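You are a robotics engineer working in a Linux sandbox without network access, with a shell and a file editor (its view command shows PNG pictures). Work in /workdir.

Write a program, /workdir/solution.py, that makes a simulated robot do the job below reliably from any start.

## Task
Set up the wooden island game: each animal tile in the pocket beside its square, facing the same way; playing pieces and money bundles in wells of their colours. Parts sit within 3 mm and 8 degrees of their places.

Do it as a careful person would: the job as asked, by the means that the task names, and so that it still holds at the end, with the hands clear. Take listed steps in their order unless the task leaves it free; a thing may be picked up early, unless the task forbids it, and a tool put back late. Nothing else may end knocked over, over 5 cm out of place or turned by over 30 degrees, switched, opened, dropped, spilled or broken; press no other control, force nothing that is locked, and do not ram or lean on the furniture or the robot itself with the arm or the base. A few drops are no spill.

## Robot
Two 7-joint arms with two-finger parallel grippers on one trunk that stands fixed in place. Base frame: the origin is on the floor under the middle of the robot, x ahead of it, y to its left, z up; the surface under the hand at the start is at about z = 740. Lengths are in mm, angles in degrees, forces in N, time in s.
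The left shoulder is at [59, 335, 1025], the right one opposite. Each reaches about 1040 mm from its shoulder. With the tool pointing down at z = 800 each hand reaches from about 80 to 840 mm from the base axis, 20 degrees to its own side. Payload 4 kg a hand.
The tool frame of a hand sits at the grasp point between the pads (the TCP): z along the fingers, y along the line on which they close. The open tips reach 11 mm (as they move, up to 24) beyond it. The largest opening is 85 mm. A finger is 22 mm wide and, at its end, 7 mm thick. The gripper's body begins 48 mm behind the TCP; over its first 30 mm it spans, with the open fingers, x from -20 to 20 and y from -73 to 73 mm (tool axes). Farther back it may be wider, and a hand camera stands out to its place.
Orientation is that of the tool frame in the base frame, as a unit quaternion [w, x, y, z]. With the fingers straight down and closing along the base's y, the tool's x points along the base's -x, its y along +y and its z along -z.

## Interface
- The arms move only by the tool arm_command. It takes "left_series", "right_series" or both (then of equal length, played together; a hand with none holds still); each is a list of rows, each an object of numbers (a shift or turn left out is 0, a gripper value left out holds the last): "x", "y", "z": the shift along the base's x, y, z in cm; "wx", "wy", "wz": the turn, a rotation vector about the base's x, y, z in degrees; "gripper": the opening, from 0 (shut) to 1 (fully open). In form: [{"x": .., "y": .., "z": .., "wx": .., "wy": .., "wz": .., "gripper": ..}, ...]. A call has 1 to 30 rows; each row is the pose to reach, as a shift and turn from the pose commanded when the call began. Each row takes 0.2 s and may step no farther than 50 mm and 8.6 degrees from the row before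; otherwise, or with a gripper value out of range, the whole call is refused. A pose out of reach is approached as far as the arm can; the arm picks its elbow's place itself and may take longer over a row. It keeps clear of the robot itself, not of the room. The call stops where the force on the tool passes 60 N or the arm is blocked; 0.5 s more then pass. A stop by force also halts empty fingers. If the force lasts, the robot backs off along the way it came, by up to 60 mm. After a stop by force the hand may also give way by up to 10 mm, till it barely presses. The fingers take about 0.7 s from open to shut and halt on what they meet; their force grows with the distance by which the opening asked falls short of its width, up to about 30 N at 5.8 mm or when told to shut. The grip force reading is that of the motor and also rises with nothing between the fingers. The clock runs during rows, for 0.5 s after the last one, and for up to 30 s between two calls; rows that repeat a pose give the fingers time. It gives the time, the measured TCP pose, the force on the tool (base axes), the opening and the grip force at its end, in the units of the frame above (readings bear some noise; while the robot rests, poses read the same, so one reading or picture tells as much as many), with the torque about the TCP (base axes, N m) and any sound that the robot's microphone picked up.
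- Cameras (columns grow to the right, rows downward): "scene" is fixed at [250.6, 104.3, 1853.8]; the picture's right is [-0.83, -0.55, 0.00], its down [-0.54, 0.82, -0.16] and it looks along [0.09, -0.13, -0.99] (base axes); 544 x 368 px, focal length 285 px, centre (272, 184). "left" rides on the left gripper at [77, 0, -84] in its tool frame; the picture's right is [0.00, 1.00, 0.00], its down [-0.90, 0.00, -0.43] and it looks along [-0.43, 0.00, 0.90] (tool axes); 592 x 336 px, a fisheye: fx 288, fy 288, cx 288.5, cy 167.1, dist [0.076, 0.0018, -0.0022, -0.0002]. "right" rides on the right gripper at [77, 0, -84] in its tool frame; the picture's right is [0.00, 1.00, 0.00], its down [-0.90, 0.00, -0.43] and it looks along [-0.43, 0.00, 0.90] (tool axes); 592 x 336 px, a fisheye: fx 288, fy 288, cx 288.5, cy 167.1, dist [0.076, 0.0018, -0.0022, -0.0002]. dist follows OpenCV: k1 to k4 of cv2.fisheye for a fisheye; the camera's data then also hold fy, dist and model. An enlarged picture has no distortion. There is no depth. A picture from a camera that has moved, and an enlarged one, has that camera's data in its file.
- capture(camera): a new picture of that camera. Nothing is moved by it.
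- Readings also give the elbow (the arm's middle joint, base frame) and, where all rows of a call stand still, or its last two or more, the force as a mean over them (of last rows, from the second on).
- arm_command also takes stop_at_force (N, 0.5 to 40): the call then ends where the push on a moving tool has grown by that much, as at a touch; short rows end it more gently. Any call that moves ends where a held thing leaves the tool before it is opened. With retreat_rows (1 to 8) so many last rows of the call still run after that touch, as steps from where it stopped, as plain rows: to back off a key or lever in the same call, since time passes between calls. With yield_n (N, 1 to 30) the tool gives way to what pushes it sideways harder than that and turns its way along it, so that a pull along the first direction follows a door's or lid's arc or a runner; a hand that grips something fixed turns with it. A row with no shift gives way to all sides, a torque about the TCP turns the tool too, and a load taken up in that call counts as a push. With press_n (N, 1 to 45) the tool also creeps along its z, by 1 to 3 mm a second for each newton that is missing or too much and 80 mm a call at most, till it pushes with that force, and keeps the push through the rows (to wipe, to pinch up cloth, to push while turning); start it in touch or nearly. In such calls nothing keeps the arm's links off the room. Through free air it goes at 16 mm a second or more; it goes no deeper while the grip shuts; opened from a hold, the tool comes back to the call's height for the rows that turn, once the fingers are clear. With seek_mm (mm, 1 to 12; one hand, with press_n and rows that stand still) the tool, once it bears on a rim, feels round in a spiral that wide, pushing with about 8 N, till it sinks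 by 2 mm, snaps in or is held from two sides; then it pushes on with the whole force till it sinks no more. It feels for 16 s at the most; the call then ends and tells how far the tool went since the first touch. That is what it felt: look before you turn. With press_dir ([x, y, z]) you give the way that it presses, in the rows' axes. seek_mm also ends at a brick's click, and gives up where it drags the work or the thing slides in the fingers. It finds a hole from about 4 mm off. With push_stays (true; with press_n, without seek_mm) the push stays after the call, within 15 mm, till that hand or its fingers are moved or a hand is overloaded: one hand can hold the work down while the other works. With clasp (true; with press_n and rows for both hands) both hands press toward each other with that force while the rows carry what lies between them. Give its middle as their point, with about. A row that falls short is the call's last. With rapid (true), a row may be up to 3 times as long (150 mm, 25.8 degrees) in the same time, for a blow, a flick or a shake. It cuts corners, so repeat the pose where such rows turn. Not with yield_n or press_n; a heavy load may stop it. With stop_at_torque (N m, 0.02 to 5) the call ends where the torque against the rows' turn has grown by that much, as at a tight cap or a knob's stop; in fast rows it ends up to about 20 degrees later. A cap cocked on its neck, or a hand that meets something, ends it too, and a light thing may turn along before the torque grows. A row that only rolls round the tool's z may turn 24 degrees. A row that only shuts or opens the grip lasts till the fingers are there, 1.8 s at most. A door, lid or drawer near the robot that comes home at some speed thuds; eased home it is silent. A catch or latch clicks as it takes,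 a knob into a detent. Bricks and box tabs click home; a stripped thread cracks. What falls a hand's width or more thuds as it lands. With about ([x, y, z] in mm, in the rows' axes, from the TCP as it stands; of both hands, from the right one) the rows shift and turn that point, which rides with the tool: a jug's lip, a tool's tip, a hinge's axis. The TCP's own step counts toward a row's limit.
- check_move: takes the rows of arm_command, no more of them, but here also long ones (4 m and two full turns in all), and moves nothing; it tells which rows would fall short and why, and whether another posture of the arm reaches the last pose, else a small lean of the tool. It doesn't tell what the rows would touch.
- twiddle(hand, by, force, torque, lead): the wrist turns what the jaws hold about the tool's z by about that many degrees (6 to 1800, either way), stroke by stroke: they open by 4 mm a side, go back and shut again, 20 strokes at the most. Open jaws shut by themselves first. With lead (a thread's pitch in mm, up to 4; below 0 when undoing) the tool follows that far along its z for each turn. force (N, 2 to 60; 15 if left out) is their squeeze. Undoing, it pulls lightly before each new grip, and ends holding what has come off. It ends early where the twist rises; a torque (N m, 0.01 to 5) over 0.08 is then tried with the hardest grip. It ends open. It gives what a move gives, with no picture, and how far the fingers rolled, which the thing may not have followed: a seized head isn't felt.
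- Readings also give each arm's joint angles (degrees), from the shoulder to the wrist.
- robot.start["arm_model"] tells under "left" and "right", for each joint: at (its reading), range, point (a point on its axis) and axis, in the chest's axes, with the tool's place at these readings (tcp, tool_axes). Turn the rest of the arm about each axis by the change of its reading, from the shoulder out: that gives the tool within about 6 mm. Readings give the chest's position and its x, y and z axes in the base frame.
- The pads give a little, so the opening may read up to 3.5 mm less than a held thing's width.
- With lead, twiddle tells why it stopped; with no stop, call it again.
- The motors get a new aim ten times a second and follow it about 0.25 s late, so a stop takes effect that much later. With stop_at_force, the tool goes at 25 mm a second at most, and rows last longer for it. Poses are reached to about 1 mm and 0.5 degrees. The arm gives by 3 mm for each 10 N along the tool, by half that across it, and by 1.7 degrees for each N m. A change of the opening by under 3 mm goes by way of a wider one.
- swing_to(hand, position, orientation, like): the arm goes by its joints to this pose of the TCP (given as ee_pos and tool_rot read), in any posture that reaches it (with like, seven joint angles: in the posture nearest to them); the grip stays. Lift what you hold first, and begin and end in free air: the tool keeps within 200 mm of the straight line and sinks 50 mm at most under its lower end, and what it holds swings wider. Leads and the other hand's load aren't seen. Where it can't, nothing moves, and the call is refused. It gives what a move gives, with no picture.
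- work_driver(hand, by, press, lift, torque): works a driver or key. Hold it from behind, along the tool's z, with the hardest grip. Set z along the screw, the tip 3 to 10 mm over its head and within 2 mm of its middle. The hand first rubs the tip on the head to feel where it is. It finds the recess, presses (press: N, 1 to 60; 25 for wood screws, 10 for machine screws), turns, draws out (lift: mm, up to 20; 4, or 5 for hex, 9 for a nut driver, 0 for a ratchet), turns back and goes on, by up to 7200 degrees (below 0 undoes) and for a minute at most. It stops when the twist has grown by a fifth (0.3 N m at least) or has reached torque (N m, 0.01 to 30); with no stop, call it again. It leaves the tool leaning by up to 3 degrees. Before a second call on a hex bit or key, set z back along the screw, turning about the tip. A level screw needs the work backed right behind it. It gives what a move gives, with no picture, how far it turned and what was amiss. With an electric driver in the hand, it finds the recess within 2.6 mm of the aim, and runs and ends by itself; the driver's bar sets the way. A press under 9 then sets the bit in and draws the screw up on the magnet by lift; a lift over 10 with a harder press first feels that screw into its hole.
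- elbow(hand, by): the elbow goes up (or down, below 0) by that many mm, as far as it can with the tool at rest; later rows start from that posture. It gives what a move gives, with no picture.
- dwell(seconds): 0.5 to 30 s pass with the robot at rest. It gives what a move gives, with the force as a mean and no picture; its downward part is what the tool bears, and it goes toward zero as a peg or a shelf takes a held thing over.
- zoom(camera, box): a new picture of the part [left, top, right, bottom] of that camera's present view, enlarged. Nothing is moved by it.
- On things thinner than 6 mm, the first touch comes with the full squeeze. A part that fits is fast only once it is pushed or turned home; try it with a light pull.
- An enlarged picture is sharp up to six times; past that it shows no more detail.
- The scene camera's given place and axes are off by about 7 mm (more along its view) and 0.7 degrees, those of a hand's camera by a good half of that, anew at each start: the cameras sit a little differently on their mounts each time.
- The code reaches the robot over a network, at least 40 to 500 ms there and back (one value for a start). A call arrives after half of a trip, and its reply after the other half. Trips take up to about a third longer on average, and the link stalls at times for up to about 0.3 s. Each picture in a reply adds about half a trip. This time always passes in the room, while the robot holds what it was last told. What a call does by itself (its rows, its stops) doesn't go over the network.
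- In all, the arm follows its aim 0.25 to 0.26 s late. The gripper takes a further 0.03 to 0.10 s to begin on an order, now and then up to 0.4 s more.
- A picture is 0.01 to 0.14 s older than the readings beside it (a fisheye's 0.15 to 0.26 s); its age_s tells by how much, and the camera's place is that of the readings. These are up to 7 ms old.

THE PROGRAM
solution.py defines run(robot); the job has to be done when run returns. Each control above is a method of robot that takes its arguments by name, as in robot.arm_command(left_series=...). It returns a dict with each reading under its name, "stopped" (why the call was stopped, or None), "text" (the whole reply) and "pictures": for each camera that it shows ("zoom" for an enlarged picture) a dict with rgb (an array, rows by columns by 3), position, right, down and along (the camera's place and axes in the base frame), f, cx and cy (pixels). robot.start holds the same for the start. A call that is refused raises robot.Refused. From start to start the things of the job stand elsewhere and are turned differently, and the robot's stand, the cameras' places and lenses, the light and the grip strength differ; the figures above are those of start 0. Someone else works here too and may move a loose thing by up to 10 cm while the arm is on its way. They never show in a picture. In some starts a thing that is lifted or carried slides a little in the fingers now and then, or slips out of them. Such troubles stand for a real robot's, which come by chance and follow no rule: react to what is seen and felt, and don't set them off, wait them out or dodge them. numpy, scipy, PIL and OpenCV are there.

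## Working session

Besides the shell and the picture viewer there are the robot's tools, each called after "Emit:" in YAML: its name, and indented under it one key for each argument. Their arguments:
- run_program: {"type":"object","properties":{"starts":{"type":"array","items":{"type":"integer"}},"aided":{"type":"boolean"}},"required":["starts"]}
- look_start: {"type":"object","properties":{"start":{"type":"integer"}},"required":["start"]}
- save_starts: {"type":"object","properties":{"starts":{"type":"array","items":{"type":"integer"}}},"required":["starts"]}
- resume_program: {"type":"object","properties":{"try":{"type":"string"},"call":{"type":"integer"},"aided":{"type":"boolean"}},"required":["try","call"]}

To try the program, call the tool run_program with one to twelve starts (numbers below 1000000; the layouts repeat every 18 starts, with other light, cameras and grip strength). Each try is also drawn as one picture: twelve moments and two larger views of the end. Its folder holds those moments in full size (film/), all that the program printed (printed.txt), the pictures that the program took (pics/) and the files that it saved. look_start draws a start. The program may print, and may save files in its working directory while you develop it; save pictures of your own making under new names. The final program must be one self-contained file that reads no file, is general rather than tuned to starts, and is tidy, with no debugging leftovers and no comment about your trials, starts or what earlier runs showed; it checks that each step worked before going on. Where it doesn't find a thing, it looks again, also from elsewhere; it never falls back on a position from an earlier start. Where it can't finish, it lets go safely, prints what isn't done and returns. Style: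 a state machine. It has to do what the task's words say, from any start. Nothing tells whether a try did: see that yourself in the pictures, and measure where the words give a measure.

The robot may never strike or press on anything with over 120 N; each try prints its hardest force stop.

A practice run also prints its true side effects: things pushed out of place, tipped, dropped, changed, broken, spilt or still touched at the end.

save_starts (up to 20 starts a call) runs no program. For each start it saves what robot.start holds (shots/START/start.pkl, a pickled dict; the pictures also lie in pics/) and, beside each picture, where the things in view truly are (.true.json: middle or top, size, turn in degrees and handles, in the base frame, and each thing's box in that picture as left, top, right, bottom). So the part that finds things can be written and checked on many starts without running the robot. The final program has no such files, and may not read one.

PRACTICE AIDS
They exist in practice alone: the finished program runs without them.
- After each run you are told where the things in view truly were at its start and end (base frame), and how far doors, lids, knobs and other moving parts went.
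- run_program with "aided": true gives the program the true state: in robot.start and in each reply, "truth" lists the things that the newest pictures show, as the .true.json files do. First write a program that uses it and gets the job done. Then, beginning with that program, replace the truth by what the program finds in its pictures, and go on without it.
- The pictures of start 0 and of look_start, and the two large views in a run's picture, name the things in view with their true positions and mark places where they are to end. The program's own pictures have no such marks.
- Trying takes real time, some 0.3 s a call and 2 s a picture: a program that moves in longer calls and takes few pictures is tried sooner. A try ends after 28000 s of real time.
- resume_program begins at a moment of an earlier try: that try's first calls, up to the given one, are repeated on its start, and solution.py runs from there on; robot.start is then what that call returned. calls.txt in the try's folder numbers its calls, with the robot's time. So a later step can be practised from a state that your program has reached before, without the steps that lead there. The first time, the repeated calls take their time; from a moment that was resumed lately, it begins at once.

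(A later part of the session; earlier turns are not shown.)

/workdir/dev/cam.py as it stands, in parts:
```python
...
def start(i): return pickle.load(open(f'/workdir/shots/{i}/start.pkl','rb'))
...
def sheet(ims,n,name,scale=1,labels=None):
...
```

```bash
cd /workdir; cat src/b_vision.py
```

```text
# ---------------------------------------------------------------------------------- pictures

class View:
    """An undistorted picture, with the pose of its camera."""

    def __init__(self, picture, mount=np.eye(4), white=np.ones(3)):
        axes = np.column_stack([picture["right"], picture["down"], picture["along"]])
        self.given = shift(*picture["position"])
        self.given[:3, :3] = Rotation.from_matrix(axes).as_matrix()
        self.pose = self.given @ mount
        self.f = float(picture["f"])
        self.centre = np.array([picture["cx"], picture["cy"]], float) - 0.5
        self.rgb = cv2.GaussianBlur((picture["rgb"] / white).astype(np.float32), (0, 0), 0.6)
        self.log = np.log(self.rgb + 6.0)
        self.clear = np.zeros(self.rgb.shape[:2], np.float32)
        self.clear[2:-2, 2:-2] = 1.0

    @property
    def eye(self):
        return self.pose[:3, 3]

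    def project(self, points):
        local = (np.asarray(points, float) - self.eye) @ self.pose[:3, :3]
        return self.centre + self.f * local[..., :2] / np.maximum(local[..., 2:], 5.0)

    def on_plane(self, pixels, z):
        """Where the rays through these pixels meet the level z."""
        flat = (np.asarray(pixels, float) - self.centre) / self.f
        rays = flat @ self.pose[:3, :2].T + self.pose[:3, 2]
        return self.eye + rays * (z - self.eye[2]) / np.minimum(rays[..., 2:], -1e-3)

    def scale_at(self, point):
        """Pixels per mm."""
        return self.f / max(float((point - self.eye) @ self.pose[:3, 2]), 5.0)

    def sample(self, image, pixels):
        grid = np.float32(pixels).reshape(len(pixels), -1, 2)
        values = cv2.remap(image, grid, None, cv2.INTER_LINEAR)
        return values.reshape(pixels.shape[:-1] + image.shape[2:])

    def paint(self, image, points, value):
        """Fill the outline of these points in space."""
        hull = cv2.convexHull(np.int32(np.round(self.project(points).clip(-4e3, 4e3) * 16)))
        cv2.fillConvexPoly(image, hull, value, shift=4)

    def hide_fingers(self, tool, gap):
        for low, high in hand_boxes(gap)[:-3]:
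            self.paint(self.clear, apply(tool, box_corners(np.subtract(low, 0.7), np.add(high, 0.7))), 0)

    def shows(self, points):
        """The share of these points that is in plain sight."""
        return float(self.sample(self.clear, self.project(points)).mean())

    def patch(self, pose, size, shape, image=None):
        """The rectangle of this size about the pose, seen square on; rows run along its x."""
        x, y = np.meshgrid(*[((np.arange(n) + 0.5) / n - 0.5) * side for n, side in zip(shape, size)],
                           indexing="ij")
        pixels = self.project(apply(pose, np.stack([x, y, 0 * x], -1)))
        image = self.log if image is None else image
        shrink = self.scale_at(pose[:3, 3]) * size[0] / shape[0]
        if shrink > 1.3:
            image = cv2.GaussianBlur(image, (0, 0), 0.4 * shrink)
        return self.sample(image, pixels)

    def painted(self, name):
        """The mask of the pixels that have this part's colour."""
        return has_paint(self.rgb, name) & (self.clear > 0)


def has_paint(rgb, name, slack=0.0):
    hue, tolerance, least, most = PAINT[name]
    hsv = cv2.cvtColor(np.float32(rgb), cv2.COLOR_RGB2HSV)
    return ((np.abs(wrap(hsv[..., 0] - hue)) < tolerance * (1 + slack)) & (hsv[..., 2] > 14)
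            & (hsv[..., 1] > least * (1 - slack)) & (hsv[..., 1] <= most * (1 + slack)))


# ---------------------------------------------------------------------------------- edge models

@dataclass
class Edges:
    """Points on edges, with the way along them and out of them; sign 1 is lighter inside."""
    points: np.ndarray
    along: np.ndarray
    out: np.ndarray
    sign: np.ndarray

    def __add__(self, other):
        return Edges(*[np.concatenate(pair) for pair in zip(vars(self).values(), vars(other).values())])

    def __getitem__(self, keep):
        return Edges(*[values[keep] for values in vars(self).values()])

    def moved(self, pose):
        rotation = pose[:3, :3].T
        return Edges(apply(pose, self.points), self.along @ rotation, self.out @ rotation, self.sign)


def flat_edges(points, out, sign):
    lift = lambda flat: np.c_[flat, np.zeros(len(flat))]
    return Edges(lift(points), np.cross(UP, lift(out)), lift(out), np.full(len(points), sign))


def rectangle(size, sign=0, step=2.0, corner=2.5):
    points, out = [], []
    for axis, side in itertools.product((0, 1), (-1, 1)):
        half = size[1 - axis] / 2 - corner
        for position in np.linspace(-half, half, int(2 * half / step) + 2):
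            points.append(np.roll([side * size[axis] / 2, position], axis))
            out.append(np.roll([side, 0.0], axis))
    return flat_edges(np.array(points), np.array(out), sign)


def ring(count):
    angles = (np.arange(count) + 0.5) * 2 * np.pi / count
    return np.c_[np.cos(angles), np.sin(angles)]


def circle(radius, sign=0, count=32):
    return flat_edges(radius * ring(count), ring(count), sign)


def board_edges():
    parts = []
    for name in PLACES:
        place = place_on_board(name)
        if kind_of(name) == "tile":
            parts.append(rectangle(SQUARE_LABEL, 1, 3.0).moved(square_on_board(name)))
            parts.append(rectangle(FRAME, 0, 4.0).moved(place @ shift(x=POCKET_TO_FRAME)))
        elif kind_of(name) == "piece":
            parts.append(circle(RING, -1).moved(place))
        else:
            parts.append(rectangle(MONEY_FRAME, 0, 4.0).moved(place))
    return sum(parts[1:], parts[0])


def bundle_edges():
    length, width, height = SIZE["bundle"]
    band = rectangle((BAND[1] - BAND[0], width), 1, 1.5, 1.5).moved(shift(x=np.mean(BAND)))
    band = band[(band.out[:, 0] > 0.5) | ((band.out[:, 0] < -0.5) & (np.abs(band.points[:, 1]) > 9.5))]
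    medallion = circle(MEDALLION[1], 1, 48).moved(shift(x=MEDALLION[0]))
    medallion = medallion[medallion.points[:, 0] < BAND[0] - 1.5]
    return (rectangle((length, width), 0, 2.5, 1.5) + band + medallion).moved(shift(z=height / 2))


BOARD_EDGES = board_edges()
FACE_EDGES = {"tile": rectangle(TILE_LABEL, 1, 1.5).moved(shift(z=SIZE["tile"][2] / 2)),
              "bundle": bundle_edges()}


def piece_solids(pose, eye):
    """Points whose two outlines are those of a piece's body and of its head."""
    disc = lambda radius, z: np.c_[radius * ring(24), np.full(24, z)]
    body = np.vstack([disc(FOOT[0], -SIZE["piece"][2] / 2), disc(*FOOT), disc(*NECK)])
    middle = apply(pose, [0, 0, HEAD[1]])
    sight = unit(eye - middle)
    side = unit(np.cross(sight, [0.6, 0.8, 0.0]))
    return apply(pose, body), middle + HEAD[0] * ring(24) @ np.array([side, np.cross(sight, side)])


def piece_edges(view, pose):
    """A piece's outline as this view sees it, in the piece's frame."""
    eye = apply(inverse(pose), view.eye)
    sight = unit(eye - [0, 0, HEAD[1]])
    side = unit(np.cross(sight, [0.6, 0.8, 0.0]))
    out = ring(48) @ np.array([side, np.cross(sight, side)])
    lean = HEAD[0] / np.linalg.norm(eye - [0, 0, HEAD[1]])
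    points = [0, 0, HEAD[1]] + HEAD[0] * (out * np.sqrt(1 - lean ** 2) + sight * lean)
    edges = Edges(points, np.cross(sight, out), out, np.zeros(48))
    bottom = (FOOT[0], -SIZE["piece"][2] / 2)
    for radius, z in (bottom, FOOT):
        edges = edges + circle(radius, 0, 60).moved(shift(z=z))
    for (r0, z0), (r1, z1) in ((bottom, FOOT), (FOOT, NECK)):
        slope = (r0 - r1) / (z1 - z0)
        cosine = (r0 - slope * (eye[2] - z0)) / np.hypot(eye[0], eye[1])
        for way in (-1, 1) if abs(cosine) < 1 else ():
            angle = np.arctan2(eye[1], eye[0]) + way * np.arccos(cosine)
            radial = np.array([np.cos(angle), np.sin(angle), 0.0])
            start, end = r0 * radial + z0 * UP, r1 * radial + z1 * UP
            points = np.linspace(start, end, 14)[1:-1]
            edges = edges + Edges(points, np.tile(unit(end - start), (12, 1)),
                                  np.tile(radial, (12, 1)), np.zeros(12))
    pixels = view.project(apply(pose, edges.points))
    keep = np.ones(len(pixels), bool)
    for solid in piece_solids(pose, view.eye):
        hull = cv2.convexHull(np.float32(view.project(solid)))
        keep &= [cv2.pointPolygonTest(hull, pixel.tolist(), True) < 0.08 * view.scale_at(pose[:3, 3])
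                 for pixel in pixels]
    return edges[keep]


@dataclass
class Fit:
    """A fitted pose; support is the share of the model's visible edges that the picture bears out."""
    pose: np.ndarray
    support: float = 0.0
    seen: float = 0.0
    matches: tuple = ()


def find_edges(view, pose, edges, reach):
    """For each model point, the strongest edge within reach (pixels) across it."""
    edges = edges.moved(pose)
    pixels = view.project(edges.points)
    along = unit(view.project(edges.points + 0.1 * edges.along) - pixels)
    across = along[:, ::-1] * [1, -1]
    across *= np.sign(np.sum(across * (view.project(edges.points + 0.1 * edges.out) - pixels), 1))[:, None]
    steps = np.arange(-np.ceil(reach) - 1, np.ceil(reach) + 1.1, 0.5)
    line = pixels[:, None] + steps[:, None] * across[:, None]
    colours = sum(view.sample(view.rgb, line + k * along[:, None]) for k in (-1, 0, 1)) / 3
    change = (colours[:, :-2] - colours[:, 2:]) / (colours.mean(1, keepdims=True) + 12.0)
    signed = change * edges.sign[:, None, None]
    strength = np.where(edges.sign[:, None] == 0, np.linalg.norm(change, axis=2),
                        signed.max(2) + signed.mean(2))
    steps = steps[1:-1]
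    inner = strength[:, 1:-1]
    peaks = np.where((inner >= strength[:, :-2]) & (inner > strength[:, 2:]), inner, 0.0)
    best = np.argmax(np.minimum(peaks, 0.2 + 0.3 * peaks) * np.exp(-0.7 * (steps[1:-1] / reach) ** 2), 1) + 1
    rows = np.arange(len(best))
    before, peak, after = (strength[rows, best + k] for k in (-1, 0, 1))
    offset = steps[best] + 0.25 * (before - after) / np.minimum(before - 2 * peak + after, -1e-6)
    visible = view.sample(view.clear, line).min(1) > 0.99
    found = visible & (peaks[rows, best - 1] > 0.035)
    return np.sum(across * pixels, 1) + np.where(found, offset, 0.0), across, found, visible


def fit_edges(view, pose, model, leeway, reaches):
    """Refine a pose on the picture's edges. Leeway: how far it may go along and about its axes."""
    stiffness = 1.0 / np.maximum(np.array(leeway, float), 1e-3) ** 2
    gone = np.zeros(6)
    for reach_mm in reaches:
        edges = model(view, pose) if callable(model) else model
        reach = max(1.5, reach_mm * view.scale_at(pose[:3, 3]))
        if len(edges.points) < 12:
            return Fit(pose)
        target, across, found, visible = find_edges(view, pose, edges, reach)
        if found.sum() < 12:
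            return Fit(pose)
        measure = lambda at: np.sum(across * view.project(apply(at, edges.points)), 1)
        for width in (reach, 0.5 * reach, 0.3 * reach, 0.2 * reach):
            now = measure(pose)
            slopes = np.column_stack([(measure(pose @ twist(step)) - now) / 0.01 for step in 0.01 * np.eye(6)])
            weight = found / (1 + ((target - now) / max(width, 0.4)) ** 2) ** 2
            step = np.linalg.solve(slopes.T * weight @ slopes + np.diag(stiffness),
                                   slopes.T * weight @ (target - now) - stiffness * gone)
            pose, gone = pose @ twist(step), gone + step
    good = found & (np.abs(target - measure(pose)) < max(0.6, 0.2 * view.scale_at(pose[:3, 3])))
    return Fit(pose, good.sum() / visible.sum(), visible.mean(), (edges.points[good], across[good], target[good]))


def search_pose(view, guesses, edges, spread, colour=None, count=3000):
    """Try random poses about the guesses, in narrowing rounds; gives the one that fits best."""
    random = np.random.default_rng(0)
    edges = edges[::max(1, len(edges.points) // 70)]
    poses, spread = np.array(guesses), np.array(spread, float)
    for gap in (2.6, 2.0, 1.4, 0.9, 0.6):
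        twists = random.normal(size=(count, 6)) * spread
        twists[:len(poses)] = 0.0
        steps = np.tile(np.eye(4), (count, 1, 1))
        steps[:, :3, :3] = Rotation.from_rotvec(twists[:, 3:], degrees=True).as_matrix()
        steps[:, :3, 3] = twists[:, :3]
        poses = poses[np.arange(count) % len(poses)] @ steps
        gap = max(gap, 1.0 / view.scale_at(poses[0, :3, 3]))
        inner, outer = (view.project((edges.points + way * gap * edges.out) @ poses[:, :3, :3].transpose(0, 2, 1)
                                     + poses[:, None, :3, 3]) for way in (-1, 1))
        change = view.sample(view.log, inner) - view.sample(view.log, outer)
        plain = np.minimum(np.linalg.norm(change, axis=2) / 0.3, 1.0)
        if colour is not None:
            plain *= view.sample(colour, inner)
        signed = change * edges.sign[:, None]
        score = np.where(edges.sign == 0, plain, np.clip((signed.max(2) + signed.mean(2)) / 0.4, -0.5, 1.0))
        clear = view.sample(view.clear, inner) * view.sample(view.clear, outer)
        poses = poses[np.argsort(-np.mean(score * clear + 0.3 * (1 - clear), 1))[:count // 100]]
        spread *= 0.55
    return poses[0]


# ---------------------------------------------------------------------------------- the board

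def draw_board(scale):
    """The board's print, roughly; rows run along its x."""
    image = np.full((int(BOARD[0] * scale), int(BOARD[1] * scale), 3), WOOD, np.uint8)

    def fill(pose, outline, colour):
        points = apply(pose, np.c_[outline, np.zeros(len(outline))])[:, :2] + np.array(BOARD[:2]) / 2
        cv2.fillConvexPoly(image, np.int32((points[:, ::-1] * scale - 0.5) * 16), colour, cv2.LINE_AA, 4)

    oblong = lambda size: np.array([[1, 1], [1, -1], [-1, -1], [-1, 1]]) * size[:2] / 2
    fill(shift(), oblong((310, 430)), SEA)
    fill(shift(), oblong((190, 306)), SAND)
    fill(shift(-100.5, -163), oblong((106, 100)), WHITE)
    for name, (*_, colour) in PLACES.items():
        place = place_on_board(name)
        if kind_of(name) == "tile":
            fill(place @ shift(x=POCKET_TO_FRAME), oblong(FRAME), colour)
            fill(place, oblong(SIZE["tile"]), WOOD)
            fill(square_on_board(name), oblong(SQUARE_LABEL), WHITE)
            fill(square_on_board(name), 11 * ring(12), colour)
        elif kind_of(name) == "piece":
            fill(place, RING * ring(24), colour)
            fill(place, FOOT[0] * ring(24), WOOD)
        else:
            fill(place, oblong(MONEY_FRAME), colour)
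    return image


def detail(log, sigma):
    """A picture without its shading."""
    return log - cv2.GaussianBlur(log, (0, 0), sigma)


def spot_board(view, middle, size, yaws):
    """The best match of the board's print within an area, and how good it is."""
    scale = 0.25
    shape = np.int32(np.array(size) * scale)
    seen = view.patch(middle, size, shape, view.clear)[..., None] > 0.99
    area = detail(view.patch(middle, size, shape), 4) * cv2.erode(np.uint8(seen), np.ones((5, 5)))[..., None]
    drawing = detail(np.log(cv2.resize(draw_board(1.0), None, fx=scale, fy=scale,
                                       interpolation=cv2.INTER_AREA) + np.float32(6)), 4)
    side = int(np.hypot(*drawing.shape[:2]))
    best = (0.0, middle)
    for yaw in yaws:
        warp = cv2.getRotationMatrix2D((np.array(drawing.shape[1::-1]) - 1) / 2, yaw, 1)
        warp[:, 2] += (side - np.array(drawing.shape[1::-1])) / 2
        scores = cv2.matchTemplate(area, cv2.warpAffine(drawing, warp, (side, side)), cv2.TM_CCORR_NORMED)
        _, score, _, (column, row) = cv2.minMaxLoc(scores)
        if score > best[0]:
            x, y = (np.array([row, column]) + (side - shape) / 2) / scale
            best = (score, middle @ level_pose(x, y, 0.0, yaw))
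    return best


def fit_board(view, guess, loose=False):
    """The board's pose near a guess, or None. A loose fit also finds its height and tilt."""
    edges = BOARD_EDGES[view.sample(view.clear, view.project(apply(guess, BOARD_EDGES.points))) > 0.99]
    if len(edges.points) < 40:
        return None
    pivot = shift(*edges.points.mean(0))
    edges, pose = edges.moved(inverse(pivot)), guess @ pivot
    if loose:
        pose = search_pose(view, [pose], edges, (3, 3, 3, 0.5, 0.5, 1.2))
    leeway = (9, 9, 9, 2, 2, 3) if loose else (5, 5, 0.3, 0.03, 0.03, 2)
    fit = fit_edges(view, pose, edges, leeway, (2.2, 1.2, 0.6))
    if fit.support < 0.55:
        return None
    points, across, target = fit.matches
    return Fit(fit.pose @ inverse(pivot), fit.support, fit.seen, (apply(pivot, points), across, target))


def calibrate(sightings):
    """The camera's true place on its mount and the board's pose, from (view, fit) pairs."""
    def errors(values):
        mount, board, parts = twist(values[:6]), level_pose(*values[6:]), []
        for view, fit in sightings:
            points, across, target = fit.matches
            view.pose = view.given @ mount
            parts.append(np.sum(across * view.project(apply(board, points)), 1) - target)
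        return np.concatenate(parts + [values[:6] / [5, 5, 5, 0.5, 0.5, 0.5]])

    first = sightings[0][1].pose
    result = least_squares(errors, np.r_[np.zeros(6), first[:3, 3], bearing(first[:3, 0])], loss="soft_l1")
    return twist(result.x[:6]), level_pose(*result.x[6:]), float(np.std(errors(result.x)))


def white_of(sightings, board):
    """The camera's colour cast, from the white corners of the board's squares."""
    corners = np.array([[x, y, 0.0] for x in (-18.0, 18.0) for y in (-14.5, 14.5)])
    points = np.vstack([apply(board @ square_on_board(name), corners) for name in names_of("tile")])
    colours = np.vstack([view.sample(view.rgb, view.project(points))[view.sample(view.clear, view.project(points)) > 0.99]
                         for view, _ in sightings])
    colours = colours[np.argsort(colours.max(1))[:max(8, np.sum(colours.max(1) < 250))]]
    return np.median(colours / colours.mean(1, keepdims=True), 0) / [1.03, 1.01, 0.96]


EMBLEM_SHAPE = (40, 30)
SQUARE_CORNERS = np.array([[1.0, 1.0], [-1.0, 1.0], [-1.0, -1.0], [1.0, -1.0]])


def emblem(log):
    """A label's picture without its shading, as a unit vector for comparing."""
    log = log - cv2.GaussianBlur(log.mean(2), (0, 0), 4)[..., None]
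    return unit((log - log.mean((0, 1))).ravel())


def read_squares(views, board):
    """Each animal's picture, as the board's squares show it."""
    emblems = {}
    outline = rectangle(np.add(SQUARE_LABEL, 4), step=6).points
    for name in names_of("tile"):
        square = board @ square_on_board(name)
        seen = [emblem(view.patch(square, np.array(SQUARE_LABEL) * 1.08, EMBLEM_SHAPE))
                for view in views if view.shows(apply(square, outline)) > 0.999]
        if seen:
            emblems[name] = unit(np.median(seen, 0))
    return emblems
```

```bash
cd /workdir; cat src/c_find.py; cat dev/t1.py dev/t2.py dev/cam.py
```

```text
# ---------------------------------------------------------------------------------- finding things

def mosaic(views, middle, size, scale):
    """The views blended on the level of this pose, and the mask of what they cover."""
    shape = np.int32(np.array(size) * scale)
    total, weights = 0.0, 1e-6
    for view in views:
        weight = view.patch(middle, size, shape, cv2.distanceTransform(np.uint8(view.clear), cv2.DIST_L2, 3))
        total = total + view.patch(middle, size, shape) * weight[..., None] ** 2
        weights = weights + weight[..., None] ** 2
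    return np.float32(total / weights), weights[..., 0] > 9


def find_outlines(views, middle, area, size, dark_inside):
    """Level rectangles of this size at the height of middle, with how plainly each shows."""
    scale = 0.5
    log, seen = mosaic(views, middle, area, scale)
    rows, columns = np.int32(np.round(np.array(size[:2]) * scale / 2))
    centre = (np.array(log.shape[1::-1]) - 1) / 2
    found = []
    for yaw in range(-30, 31, 2):
        warp = cv2.getRotationMatrix2D(centre, -yaw, 1)
        turned, known = (cv2.warpAffine(image, warp, log.shape[1::-1]) for image in (log, np.float32(seen)))
        known = cv2.erode(known, np.ones((5, 5)))
        sides = []
        for (axis, half, window), way in itertools.product(((0, rows, (2 * columns - 16, 1)),
                                                            (1, columns, (1, 2 * rows - 16))), (-1, 1)):
            change = np.roll(turned, -way, axis) - np.roll(turned, way, axis)
            strength = change.mean(2) if dark_inside else np.linalg.norm(change, axis=2)
            strength = cv2.dilate(np.clip(strength / 0.3, 0, 1), np.ones((2, 2))) * known
            sides.append(np.roll(cv2.blur(strength, window), -way * half, axis))
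        scores = cv2.GaussianBlur(np.prod(np.array(sides) + 0.1, 0) ** 0.25 - 0.1, (0, 0), 0.8)
        for _ in range(3):
            _, score, _, peak = cv2.minMaxLoc(scores)
            y, x = (peak - centre - 0.5) / scale
            found.append((score, middle @ turn(z=yaw) @ shift(x, y)))
            cv2.circle(scores, peak, int(2 * columns), 0.0, -1)
    kept = []
    for score, pose in sorted(found, key=lambda item: -item[0]):
        if all(flat_distance(pose[:3, 3], other[:3, 3]) > size[1] for _, other in kept):
            kept.append((score, pose))
    return kept


def label_quads(view, scale):
    """Four-cornered light patches of about a label's size."""
    light = view.log.min(2)
    label = TILE_LABEL[0] * TILE_LABEL[1] * scale ** 2
    quads = []
    for sigma, depth in ((1.5, 0.03), (2.5, 0.08), (1.0, 0.015)):
        mask = np.uint8(detail(light, max(sigma * scale, 1.2)) > -depth)
        _, labels, stats, _ = cv2.connectedComponentsWithStats(mask, connectivity=4)
        for index in np.flatnonzero((stats[:, 4] > 0.12 * label) & (stats[:, 2] * stats[:, 3] < 4 * label)):
            left, top, width, height, _ = stats[index]
            hull = cv2.convexHull(cv2.findNonZero(np.uint8(labels[top:top + height, left:left + width] == index)))
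            if len(hull) < 4 or not 0.3 * label < cv2.contourArea(hull) < 2 * label:
                continue
            quad = cv2.approxPolyN(np.float32(hull), 4).reshape(-1, 2)
            if len(quad) == 4 and cv2.contourArea(hull) > 0.88 * cv2.contourArea(quad):
                quad = quad[::-1] if cv2.contourArea(quad, True) > 0 else quad
                quads.append(np.float32(quad + [left, top]))
    return quads


def name_label(view, quad, emblems):
    """The animal that a quad shows, its corners in the label's order, and the likeness."""
    best = (None, quad, 0.0)
    blurred = cv2.GaussianBlur(view.log, (0, 0), 0.1 + 0.01 * np.sqrt(cv2.contourArea(quad)))
    x, y = np.meshgrid(*[((np.arange(n) + 0.5) / n - 0.5) * 2.16 for n in EMBLEM_SHAPE], indexing="ij")
    for first in range(4):
        corners = np.roll(quad, first, 0)
        warp = cv2.getPerspectiveTransform(np.float32(SQUARE_CORNERS), corners)
        seen = emblem(view.sample(blurred, cv2.perspectiveTransform(np.dstack([x, y]), warp)))
        for name, known in emblems.items():
            if seen @ known > best[2]:
                best = (name, corners, float(seen @ known))
    return best


def find_tiles(view, emblems, board, height, upward=UP):
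    """The face-up tiles in a view, by name. They are looked for near this height."""
    camera = np.array([[view.f, 0, view.centre[0]], [0, view.f, view.centre[1]], [0, 0, 1]])
    face = shift(z=SIZE["tile"][2] / 2)
    label = np.c_[SQUARE_CORNERS * TILE_LABEL / 2, np.zeros(4)]
    middle = view.on_plane(np.array(view.clear.shape[::-1]) / 2, height)
    found = {}
    for quad in label_quads(view, view.scale_at(middle)):
        name, corners, likeness = name_label(view, quad, emblems)
        if likeness < 0.5 or (name in found and found[name].support > 0.9):
            continue
        square = board @ square_on_board(name)
        printed = view.project(apply(square, np.c_[SQUARE_CORNERS * SQUARE_LABEL / 2, np.zeros(4)]))
        if np.abs((printed - printed.mean(0)) - (corners - corners.mean(0))).max() < 1.6 * view.scale_at(square[:3, 3]) \
                and np.abs(printed - corners).max() < 8 * view.scale_at(square[:3, 3]):
            continue
        _, turns, shifts, _ = cv2.solvePnPGeneric(label, np.float64(corners), camera, None, flags=cv2.SOLVEPNP_IPPE)
        fits = [fit_edges(view, view.pose @ twist(np.r_[t.ravel(), np.degrees(r.ravel())]) @ inverse(face),
                          FACE_EDGES["tile"], (9, 9, 30, 20, 20, 20), (1.5, 1.0, 0.6))
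                for r, t in zip(turns, shifts) if np.isfinite(r).all() and np.isfinite(t).all()]
        fits = [fit for fit in fits if fit.support > 0.7 and fit.seen > 0.75 and abs(fit.pose[2, 3] - height) < 45]
        if not fits:
            continue
        fit = max(fits, key=lambda fit: fit.support - 0.004 * angle_between(fit.pose[:3, 2], upward))
        seen = emblem(view.patch(fit.pose @ face, np.array(TILE_LABEL) * 1.08, EMBLEM_SHAPE))
        if seen @ emblems[name] > 0.65 and fit.support > found.get(name, Fit(None)).support:
            found[name] = fit
    return found


def blobs(mask, scale, thin, areas):
    """Masks of the patches that are wider than thin (mm) and within the areas (square mm)."""
    disc = cv2.getStructuringElement(cv2.MORPH_ELLIPSE, (int(thin * scale) | 1,) * 2)
    count, labels, stats, _ = cv2.connectedComponentsWithStats(cv2.morphologyEx(np.uint8(mask), cv2.MORPH_OPEN, disc))
    order = sorted(range(1, count), key=lambda index: -stats[index, 4])
    return [labels == index for index in order if areas[0] < stats[index, 4] / scale ** 2 < areas[1]][:4]


def fit_bundle(view, name, guesses, spread):
    """A face-up bundle near one of the guesses, or None."""
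    colour = np.float32(has_paint(view.rgb, name, 0.25))
    edges = FACE_EDGES["bundle"]
    colour = cv2.dilate(colour, np.ones((3, 3)))
    pose = search_pose(view, guesses, edges, spread, colour)
    fit = fit_edges(view, pose, edges, (9, 9, 20, 12, 12, 12), (1.2, 0.8, 0.5))
    ground = rectangle((54, 26), step=4).moved(shift(-6, 0, SIZE["bundle"][2] / 2)).points
    share = view.sample(colour, view.project(apply(fit.pose, ground))).mean()
    return fit if fit.support > 0.68 and fit.seen > 0.6 and share > 0.6 else None


def find_bundle(view, name, explained, height):
    """The face-up bundle of this name, or None. Explained masks what is known to be other things."""
    scale = view.scale_at(view.on_plane(np.array(view.clear.shape[::-1]) / 2, height))
    disc = cv2.getStructuringElement(cv2.MORPH_ELLIPSE, (int(5 * scale) | 1,) * 2)
    mask = cv2.morphologyEx(np.uint8(view.painted(name) & ~explained), cv2.MORPH_CLOSE, disc)
    fits = []
    for blob in blobs(mask, scale, 10, (600, 6000)):
        points = view.on_plane(np.argwhere(blob)[:, ::-1], height)
        middle = points.mean(0)
        yaw = bearing(np.linalg.eigh(np.cov(points[:, :2].T))[1][:, 1])
        guesses = [level_pose(*middle, yaw + way) @ shift(8, 0, -SIZE["bundle"][2] / 2) for way in (0, 180)]
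        for guess in guesses:
            fits.append(fit_bundle(view, name, [guess], (6, 3.5, 6, 7, 5, 7)))
    return max(filter(None, fits), key=lambda fit: fit.support, default=None)


def piece_match(view, pose, evidence):
    """How well a piece's silhouette agrees with the evidence: 1 its colour, -1 not, 0 unknown."""
    solids = piece_solids(pose, view.eye)
    pixels = view.project(np.vstack(solids))
    low = np.int32(np.clip(pixels.min(0) - 1, 0, evidence.shape[::-1]))
    high = np.int32(np.clip(pixels.max(0) + 2, 0, evidence.shape[::-1]))
    if (high - low).min() < 3:
        return -1.0
    shape = np.zeros((high - low)[::-1], np.uint8)
    for solid in solids:
        cv2.fillConvexPoly(shape, cv2.convexHull(np.int32((view.project(solid) - low) * 16)), 1, shift=4)
    return float(np.sum(evidence[low[1]:high[1], low[0]:high[0]] * shape))


def fit_piece(view, guesses, evidence, leeway):
    """The piece near the best of the guesses, or None; its support also counts its colour."""
    guess = max(guesses, key=lambda pose: piece_match(view, pose, evidence))
    fit = fit_edges(view, guess, piece_edges, leeway, (2.5, 1.5, 0.8, 0.5))
    known = piece_match(view, fit.pose, np.abs(evidence))
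    agreement = piece_match(view, fit.pose, evidence) / max(known, 1.0)
    if fit.support < 0.5 or fit.seen < 0.4 or agreement < 0.6:
        return None
    fit.support = (fit.support + agreement) / 2
    return fit


def piece_evidence(view, name, explained):
    return np.where(view.painted(name), 1.0 - explained, -view.clear).astype(np.float32)


def find_piece(view, name, explained, ground, height):
    """The piece of this name, standing or lying, or None. Ground gives the height under a point."""
    scale = view.scale_at(view.on_plane(np.array(view.clear.shape[::-1]) / 2, height))
    evidence = piece_evidence(view, name, explained)
    best, best_score = None, 0.55
    for blob in blobs(evidence > 0, scale, 5, (90, 1100)):
        pixel = np.argwhere(blob).mean(0)[::-1]
        middle = lambda rise: view.on_plane(pixel, ground(view.on_plane(pixel, height + rise - 10)) + rise)
        standing = [shift(*middle(20.5)) @ shift(x, y) for x in (-3, 0, 3) for y in (-3, 0, 3)]
        standing = [shift(pose[0, 3], pose[1, 3], ground(pose[:3, 3]) + 20.5) for pose in standing]
        lying = [level_pose(*middle(8.2), yaw) @ turn(y=94) @ shift(z=2) for yaw in range(0, 360, 10)]
        for guesses, leeway in ((standing, (9, 9, 0.1, 0.1, 0.1, 0)), (lying, (0.4, 9, 9, 15, 1.5, 0))):
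            fit = fit_piece(view, guesses, evidence, leeway)
            if fit:
                score = fit.support * min(1.0, piece_match(view, fit.pose, np.float32(blob)) / blob.sum()) ** 2
                if score > best_score:
                    best, best_score = fit, score
    return best


import sys,time; sys.path.insert(0,'/workdir/dev')
from cam import *
exec(''.join(open('/workdir/src/'+n).read() for n in ('a_model.py','b_vision.py','c_find.py')))
np.set_printoptions(precision=2,suppress=True,linewidth=160)
def toolpose(st,h):
    q=st[h+'_tool_rot']; T=shift(*st[h+'_ee_pos']); T[:3,:3]=Rotation.from_quat([q[1],q[2],q[3],q[0]]).as_matrix(); return T
def mkview(l,mount=np.eye(4),white=np.ones(3)):
    v=View(l['pic'],mount,white)
    if l['hand']!='scene': v.hide_fingers(toolpose(l['st'],l['hand']),l['st'][l['hand']+'_finger_gap'])
    return v
A=pickle.load(open('/workdir/runs/005_start0/x1.pkl','rb')); B=pickle.load(open('/workdir/runs/007_start0/x3.pkl','rb'))
if __name__=='__main__':
    t=time.time(); sc,g=spot_board(mkview(B[22]),shift(450,0,756),(1100,1400),range(-180,180,4)); print(sc,untwist(g),time.time()-t)
    S=[]
    for l in A[:20]:
        v=mkview(l); t=time.time(); s,g2=spot_board(v,g,(640,640),(-3,0,3)); f=fit_board(v,g2,True)
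        print(s,untwist(g2),f and (untwist(f.pose),f.support),time.time()-t)
        if f: S.append((v,f))
    for sub in (S[:8],S[:3],S[2:6],S[5:8],S):
        m,b,e=calibrate(sub); print(untwist(m),untwist(b),e)
    print(white_of(S,b))
    for v,f in S: print(untwist(fit_board(v,b).pose)-untwist(b))
    pickle.dump((m,b),open('/workdir/dev/cal0.pkl','wb'))
    # residuals per model edge
    acc={}
    for v,f in S[8:]:
        p=fit_board(v,b,True).pose
        tg,ac,fo,vi=find_edges(v,p,BOARD_EDGES,3); r=(tg-np.sum(ac*v.project(apply(p,BOARD_EDGES.points)),1))/v.scale_at(b[:3,3])
        for P,o,sg,ri,k in zip(BOARD_EDGES.points,BOARD_EDGES.out,BOARD_EDGES.sign,r,fo):
            if k and abs(o).max()>0.9999: ax=int(abs(o[1])>0.5); acc.setdefault((ax,round(P[ax],2),int(round(o[ax])),sg),[]).append(ri)
    for k in sorted(acc): print(k,'%.2f'%np.median(acc[k]),end=' | ')
from t1 import *
m,b=pickle.load(open('cal0.pkl','rb')); b[2,3]=756
S=[]
for i in (6,7,10,11):
    v=mkview(B[i]); f=fit_board(v,b,True); print(f and f.support)
    if i>8 and f: S.append((v,f))
ml,bl,e=calibrate(S); print(untwist(ml),untwist(bl))
V=[mkview(B[i],m) for i in range(4,8)]+[mkview(B[i],ml) for i in range(8,12)]
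for z in (749,800,810,820):
    log,seen=mosaic(V,shift(550,20,z),(800,1400),1); save(f'/tmp/mo{z}.png',np.uint8((np.exp(log)-6).clip(0,255)))
for L in (348,350,352,354,356):
  for W in (140,142,144):
    r=find_outlines(V,shift(550,20,749),(800,1400),(L,W),True); print(L,W,[(round(s,2),untwist(p)[[0,1,5]]) for s,p in r[:3]])
import numpy as np, cv2, pickle, json
def project(pic, P):
    P=np.asarray(P,float)
    d=P-np.asarray(pic['position'])
    x=d@np.asarray(pic['right']); y=d@np.asarray(pic['down']); z=d@np.asarray(pic['along'])
    if pic.get('model')=='fisheye':
        r=np.hypot(x,y)+1e-9; th=np.arctan2(r,z); k=pic['dist']; t2=th*th
        td=th*(1+t2*(k[0]+t2*(k[1]+t2*(k[2]+t2*k[3]))))
        return np.stack([pic['cx']+pic['f']*td*x/r, pic['cy']+pic['fy']*td*y/r],-1)
    return np.stack([pic['cx']+pic['f']*x/z, pic['cy']+pic['f']*y/z],-1)
def ortho(pic,x0,x1,y0,y1,z,s):
    # rows: x growing downward ; columns: y growing right
    X,Y=np.meshgrid(np.arange(x0,x1,1/s),np.arange(y0,y1,1/s),indexing='ij')
    uv=project(pic,np.stack([X,Y,np.full_like(X,z)],-1)).astype(np.float32)
    return cv2.remap(pic['rgb'],uv[...,0],uv[...,1],cv2.INTER_CUBIC)
def load(path):
    p=json.load(open(path+'.json')); p={k:(np.array(v) if isinstance(v,list) else v) for k,v in p.items()}
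    p['rgb']=cv2.imread(path+'.png')[...,::-1].copy(); return p
def start(i): return pickle.load(open(f'/workdir/shots/{i}/start.pkl','rb'))
def save(n,im): cv2.imwrite(n,np.ascontiguousarray(im[...,::-1]))
def sheet(ims,n,name,scale=1,labels=None):
    ims=[cv2.resize(i,None,fx=scale,fy=scale,interpolation=cv2.INTER_AREA) if scale!=1 else i.copy() for i in ims]
    h=max(i.shape[0] for i in ims); w=max(i.shape[1] for i in ims)
    out=np.zeros((h*((len(ims)+n-1)//n),w*n,3),np.uint8)
    for k,i in enumerate(ims):
        if i.ndim==2: i=np.dstack([i]*3)
        i=np.ascontiguousarray(i)
        if labels is not None: cv2.putText(i,str(labels[k]),(4,16),0,0.5,(255,255,0),1,cv2.LINE_AA)
        out[k//n*h:k//n*h+i.shape[0],k%n*w:k%n*w+i.shape[1]]=i
    save(name,out)
```

```bash
cd /workdir; cat dev/xbase.py; cat dev/x3.py
```

```text
import numpy as np, cv2, pickle, os, time
from scipy.spatial.transform import Rotation as Rot
np.set_printoptions(precision=2,suppress=True,linewidth=160)
def quat_R(q): return Rot.from_quat([q[1],q[2],q[3],q[0]]).as_matrix()
def R_quat(R):
    q=Rot.from_matrix(R).as_quat(); return [float(q[3]),float(q[0]),float(q[1]),float(q[2])]
def rv(w): return cv2.Rodrigues(np.asarray(w,float))[0]
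def ori(head,pitch=0,roll=0):
    # head: direction of camera side; pitch>0: fingers lean toward the camera side
    return Rot.from_euler('ZYX',[head,-pitch,roll],degrees=True).as_matrix()@np.diag([1.,-1,-1])
CAM=np.array([77,0,-84.]); CAX=np.array([-0.4312,0,0.9023])
class Kin:
    def __init__(s,st,h):
        m=st['arm_model'][h]; C=np.array(st['chest axes']).T; c=np.array(st['chest position'])
        s.at=np.array(m['at']); s.lim=np.array(m['range']); s.pt=np.array(m['point'])@C.T+c; s.ax=np.array(m['axis'])@C.T
        s.ax/=np.linalg.norm(s.ax,axis=1)[:,None]
        s.p0=C@m['tcp']+c; s.R0=Rot.from_matrix(C@np.array(m['tool_axes']).T).as_matrix(); s.sign=1 if h=='right' else -1
    def fk(s,q):
        R=np.eye(3); t=np.zeros(3); A=[];P=[]
        for a,p,d in zip(s.ax,s.pt,np.radians(q-s.at)):
            A.append(R@a); P.append(R@p+t); r=rv(a*d); t=t+R@(p-r@p); R=R@r
        return R@s.p0+t,R@s.R0,np.array(A),np.array(P)
    def ik(s,p,R,j3=-20):
        w=p-309.5*R[:,2]-s.pt[1]; az=np.degrees(np.arctan2(w[1],w[0])); d=np.linalg.norm(w)
        j4=180-np.degrees(np.arccos(np.clip((421**2+314**2-d*d)/(2*421*314),-.99,1)))
        j2=90-np.degrees(np.arcsin(w[2]/d))-np.degrees(np.arcsin(min(1,314*np.sin(np.radians(j4))/d)))
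        hd=np.degrees(np.arctan2(R[1,0],R[0,0]))
        q=np.array([s.sign*az+j3*0.7,j2,j3,j4,0,180-j2-j4,(s.sign*(hd-az)+180)%360-180])
        free=[0,1,3,4,5,6]
        for i in range(40):
            pp,RR,A,P=s.fk(q); e=np.r_[p-pp,300*cv2.Rodrigues(R@RR.T)[0].ravel()]
            if np.abs(e).max()<0.5: 
                return (q+180)%360-180
            J=np.vstack([np.cross(A,pp-P).T,300*A.T])[:,free]
            dq=np.degrees(np.linalg.solve(J.T@J+100*np.eye(6),J.T@e)); q[free]+=dq*min(1,20/np.abs(dq).max())
        return None
class X:
    def __init__(s,robot):
        s.r=robot; s.st=robot.start; s.log=[]; s.kin={h:Kin(robot.start,h) for h in('left','right')}
    def pose(s,h): return np.array(s.st[h+'_ee_pos']),quat_R(s.st[h+'_tool_rot'])
    def rep(s,w,h,p,R):
        p1,R1=s.pose(h)
        print(w,h,p,'err',p1-p,Rot.from_matrix(R1@R.T).as_rotvec(degrees=True),'j',s.st[h+'_joint angles'],'F',s.st[h+'_force'],'gap',s.st[h+'_finger_gap'],s.st['stopped'],'t',s.st['time'])
    def swing(s,h,p,R):
        p=np.array(p,float); q=s.kin[h].ik(p,R); print('like',q); t=time.time()
        try: s.st=s.r.swing_to(hand=h,position=p.tolist(),orientation=R_quat(R),**({} if q is None else dict(like=q.tolist())))
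        except s.r.Refused as e: print('refused',e)
        s.rep('swing %.1f'%(time.time()-t),h,p,R)
    def move(s,h,p,R,grip=None,hold=1,step=45,**kw):
        p0,R0=s.pose(h); p=np.array(p,float); t=time.time()
        d=p-p0; w=Rot.from_matrix(R@R0.T).as_rotvec(degrees=True)
        n=int(max(np.linalg.norm(d)/step,np.linalg.norm(w)/8))+1
        rows=[dict(x=d[0]*i/n/10,y=d[1]*i/n/10,z=d[2]*i/n/10,wx=w[0]*i/n,wy=w[1]*i/n,wz=w[2]*i/n) for i in range(1,n+1)]
        rows+=[dict(rows[-1]) for _ in range(hold)]
        if grip is not None:
            for r in rows: r['gripper']=grip/85
        s.st=s.r.arm_command(**{h+'_series':rows[:30]},**kw)
        s.rep('move %.1f'%(time.time()-t),h,p,R)
        return s.st
    def dwell(s,t=0.5):
        s.st=s.r.dwell(seconds=t); return s.st
    def aim(s,h,target,dist,R,swing=False,**kw):
        cam=np.array(target,float)-dist*(R@CAX)
        if swing: return s.swing(h,cam-R@CAM,R)
        return s.move(h,cam-R@CAM,R,**kw)
    def zoom(s,h,box,tag=''):
        t=time.time();r=s.r.zoom(camera=h,box=box); p=r['pictures']['zoom']
        s.log.append(dict(tag=tag,hand=h,box=box,pic=p,st={k:v for k,v in s.st.items() if k not in('pictures','text')},truth=r.get('truth')))
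        print('zoom %.1f'%(time.time()-t),len(s.log)-1,tag,box,p['f'],p['cx'],p['cy'],p['rgb'].shape,p['position'])
        return p
    def save(s,name):
        pickle.dump(s.log,open(name,'wb'))
def proj(pic,P):
    d=np.array(P)-pic['position']; return pic['cx']+pic['f']*(d@pic['right'])/(d@pic['along']),pic['cy']+pic['f']*(d@pic['down'])/(d@pic['along'])
def run(robot):
    x=X(robot); h='right'; sc=robot.start['pictures']['scene']
    x.swing('left',[350,650,1000],ori(60))
    p=np.array([380,110,1150.])
    def shot(tag):
        x.dwell(); u,v=proj(sc,p-70*x.pose(h)[1][:,2]); x.zoom('scene',[int(u-70),int(v-47),int(u+70),int(v+47)],tag)
    z=np.array([np.cos(1.0),np.sin(1.0),0]); up=np.array([0,0,1.])
    R=np.stack([up,np.cross(z,up),z],1)
    x.swing(h,p,R); shot('front85')
    for g in (50,25):
        x.move(h,p,R,grip=g,hold=4); shot('front')
    R2=np.stack([np.cross(z,up),-up,z],1)
    x.move(h,p,R2); shot('side')
    x.move(h,p,R2,grip=85,hold=4)
    x.swing(h,[400,-300,1000],ori(0))
    for hand,ys in (('right',(-450,-150)),('left',(450,150))):
        if hand=='left': x.swing('right',[350,-650,1000],ori(-60))
        for yy in ys:
            for xx in (330,650):
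                x.aim(hand,[xx,yy,750],400,ori(0,25.5 if xx>400 else 12),swing=True); x.dwell()
                x.zoom(hand,[120,0,456,220],'survey')
    h='left'
    for t in ([315,293,762],[382,296,762],[475,293,762],[483,451,753],[326,406,762]):
        x.aim(h,t,170,ori(-60,0),swing=True); x.dwell(); x.zoom(h,[220,97,360,237],'tile')
    for hd in (-90,0):
        x.aim(h,[565,375,765],170,ori(hd,10),swing=True); x.dwell(); x.zoom(h,[200,60,380,240],'bundle')
    x.aim(h,[750,255,760],170,ori(0,60),swing=True); x.dwell(); x.zoom(h,[238,117,338,217],'piece')
    x.aim(h,[592,289,769],170,ori(0,15),swing=True); x.dwell(); x.zoom(h,[238,117,338,217],'piece')
    x.aim(h,[592,289,769],170,ori(0,45),swing=True); x.dwell(); x.zoom(h,[238,117,338,217],'piece')
    x.swing('left',[350,650,1000],ori(60))
    x.zoom('scene',[0,0,544,368],'scene')
    x.save('x3.pkl')
```

View /workdir/dev/mosaic.png

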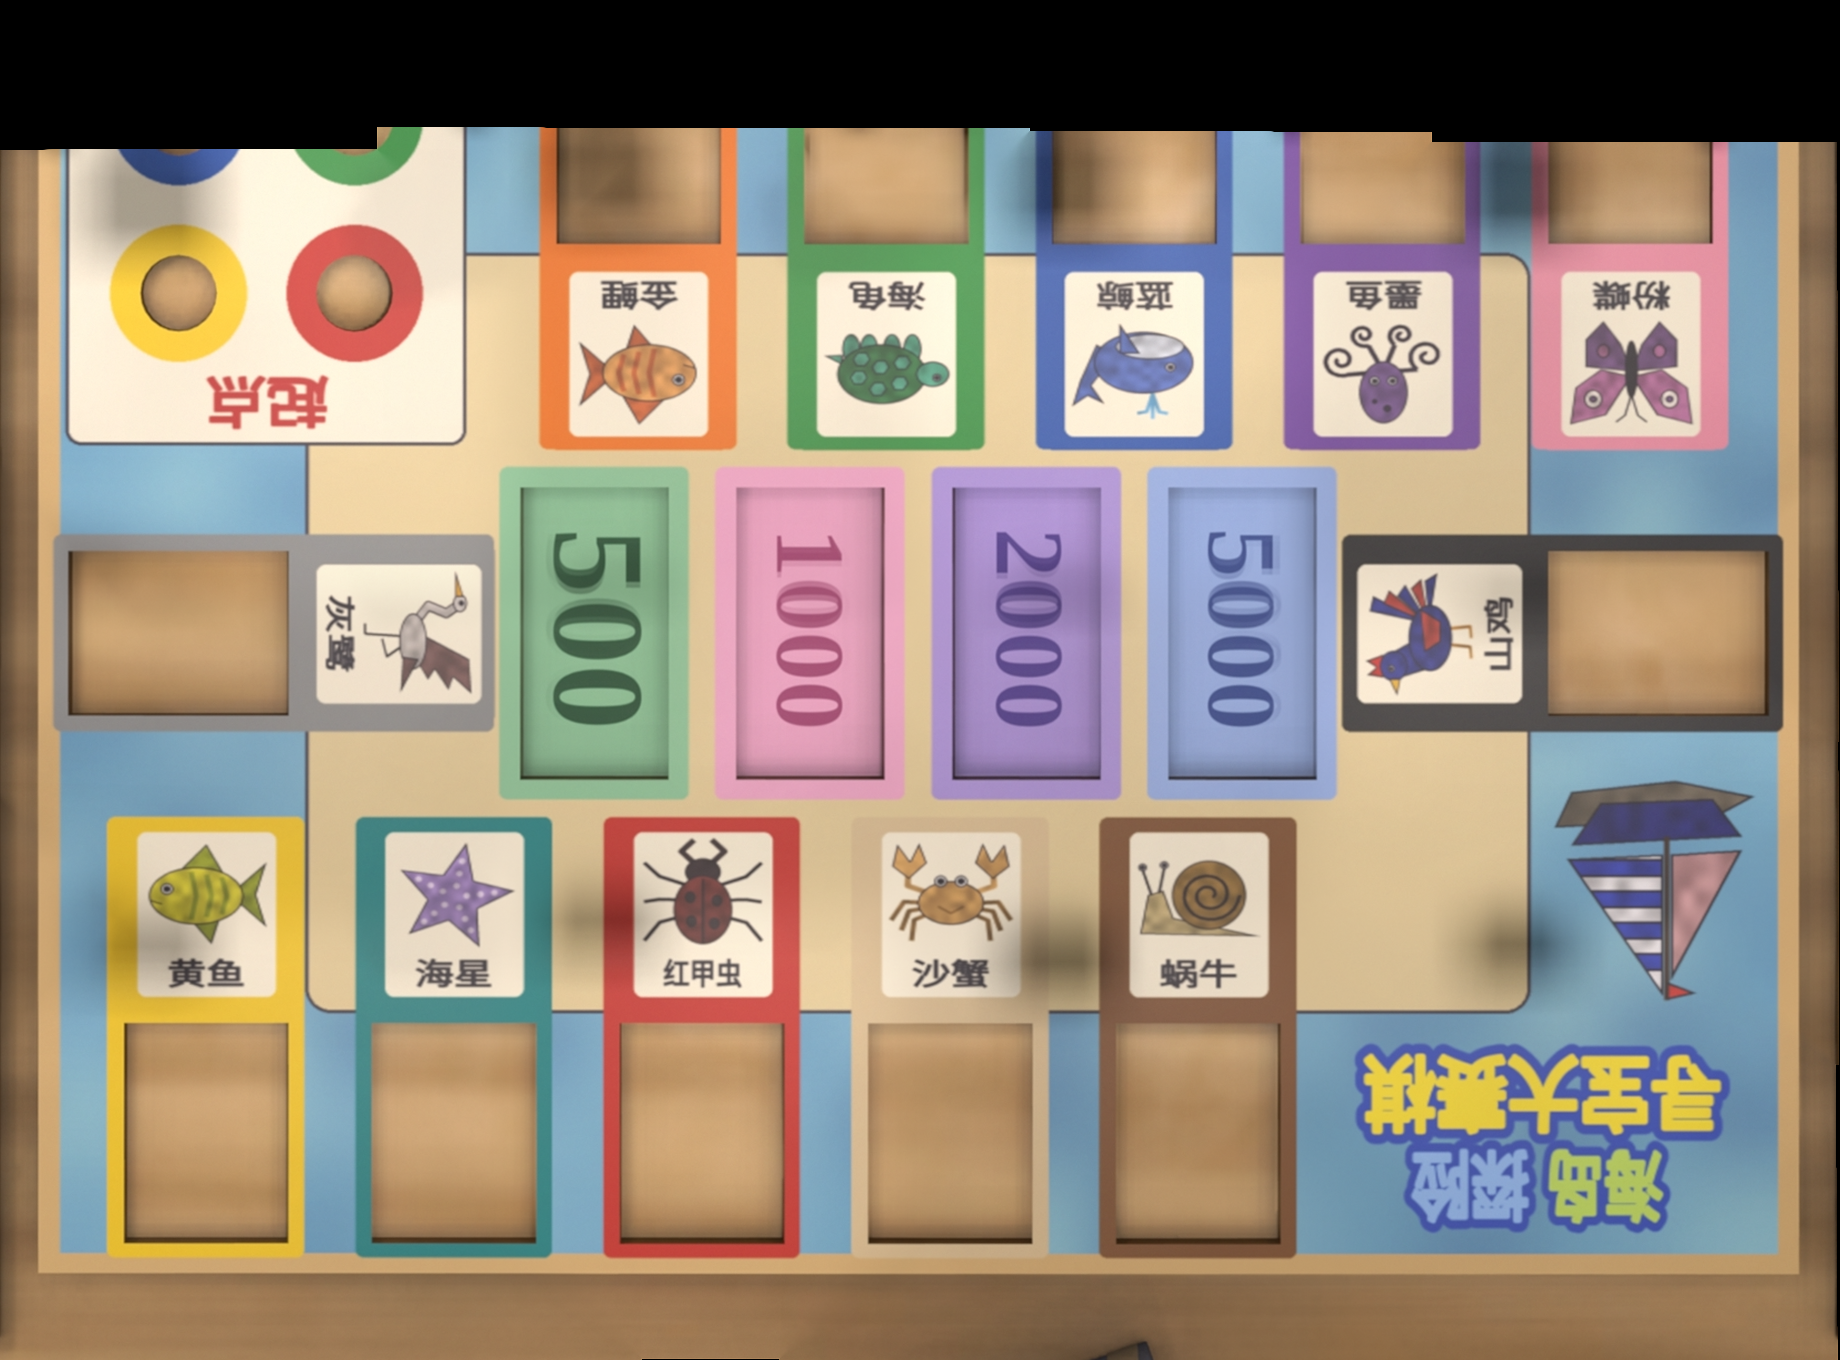

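```bash
cd /workdir/dev; cat > v1.py <<'E'
from t1 import *
sheet([l['pic']['rgb'] for l in B[12:22]],4,'/tmp/b.png',0.7,list(range(12,22)))
print([l['pic']['rgb'].shape for l in B])
print(json.dumps(start(0).get('truth'))[:300])
import glob
print(glob.glob('/workdir/shots/0/**',recursive=True))
E
python3 v1.py; cat /workdir/shots/0/pics/*scene.true.json | head -c 1500
```

```text
[(368, 544, 3), (368, 544, 3), (368, 544, 3), (368, 544, 3), (592, 592, 3), (592, 592, 3), (592, 592, 3), (592, 592, 3), (592, 592, 3), (592, 592, 3), (592, 592, 3), (592, 592, 3), (592, 592, 3), (592, 592, 3), (592, 592, 3), (592, 592, 3), (592, 592, 3), (592, 592, 3), (592, 592, 3), (592, 592, 3), (592, 592, 3), (592, 592, 3), (368, 544, 3)]
null
['/workdir/shots/0/', '/workdir/shots/0/start.pkl', '/workdir/shots/0/pics', '/workdir/shots/0/pics/000_scene.png', '/workdir/shots/0/pics/000_left.json', '/workdir/shots/0/pics/000_left.png', '/workdir/shots/0/pics/000_scene.json', '/workdir/shots/0/pics/000_scene.true.json', '/workdir/shots/0/pics/000_right.true.json', '/workdir/shots/0/pics/000_right.png', '/workdir/shots/0/pics/000_left.true.json', '/workdir/shots/0/pics/000_right.json']
{"time_s": 0.0, "things": [{"name": "pink moth tile", "centre": [483.0, 451.0, 746.0], "size": [40.0, 54.0, 13.0], "yaw": -25.0, "tilt": 0, "foot_top_z": [740.0, 753.0], "box": [159, 262, 177, 279]}, {"name": "purple squid tile", "centre": [475.0, -253.0, 755.0], "size": [40.0, 54.0, 13.0], "yaw": -88.0, "tilt": 0, "foot_top_z": [749.0, 762.0], "box": [266, 115, 282, 131]}, {"name": "blue whale tile", "centre": [315.0, 293.0, 755.0], "size": [40.0, 54.0, 13.0], "yaw": -92.0, "tilt": 0, "foot_top_z": [749.0, 762.0], "box": [220, 252, 238, 269]}, {"name": "green turtle tile", "centre": [395.0, -253.0, 755.0], "size":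 [40.0, 54.0, 13.0], "yaw": -87.0, "tilt": 0, "foot_top_z": [749.0, 762.0], "box": [283, 126, 299, 141]}, {"name": "orange carp tile", "centre": [382.0, 296.0, 755.0], "size": [40.0, 54.0, 13.0], "yaw": -90.0, "tilt": 0, "foot_top_z": [749.0, 762.0], "box": [205, 243, 223, 259]}, {"name": "grey heron tile", "centre": [315.0, -253.0, 755.0], "size": [40.0, 54.0, 13.0], "yaw": -89.0, "tilt": 0, "foot_top_z": [749.0, 762.0], "box": [299, 136, 316, 152]}, {"name": "yellow fish tile", "centre": [516.0, -328.0, 755.0], "size": [40.0, 54.0, 13.0], "yaw": -178.0, "tilt": 0, "foot_top_z": [749.0, 762.0], "box": [269, 103, 279, 111]}, {"name": "teal starfish tile", "centre": [326.0, 406.0, 755.0], "size": [40.0, 54.0, 13.0], "yaw": 24.0, "tilt": 0, "foot_top_z": [749.0, 762.0], "box": [202, 276, 216, 293]}, {"name": "red beetle tile", "centre": [459.0, -422.0, 746.0], "size":
```

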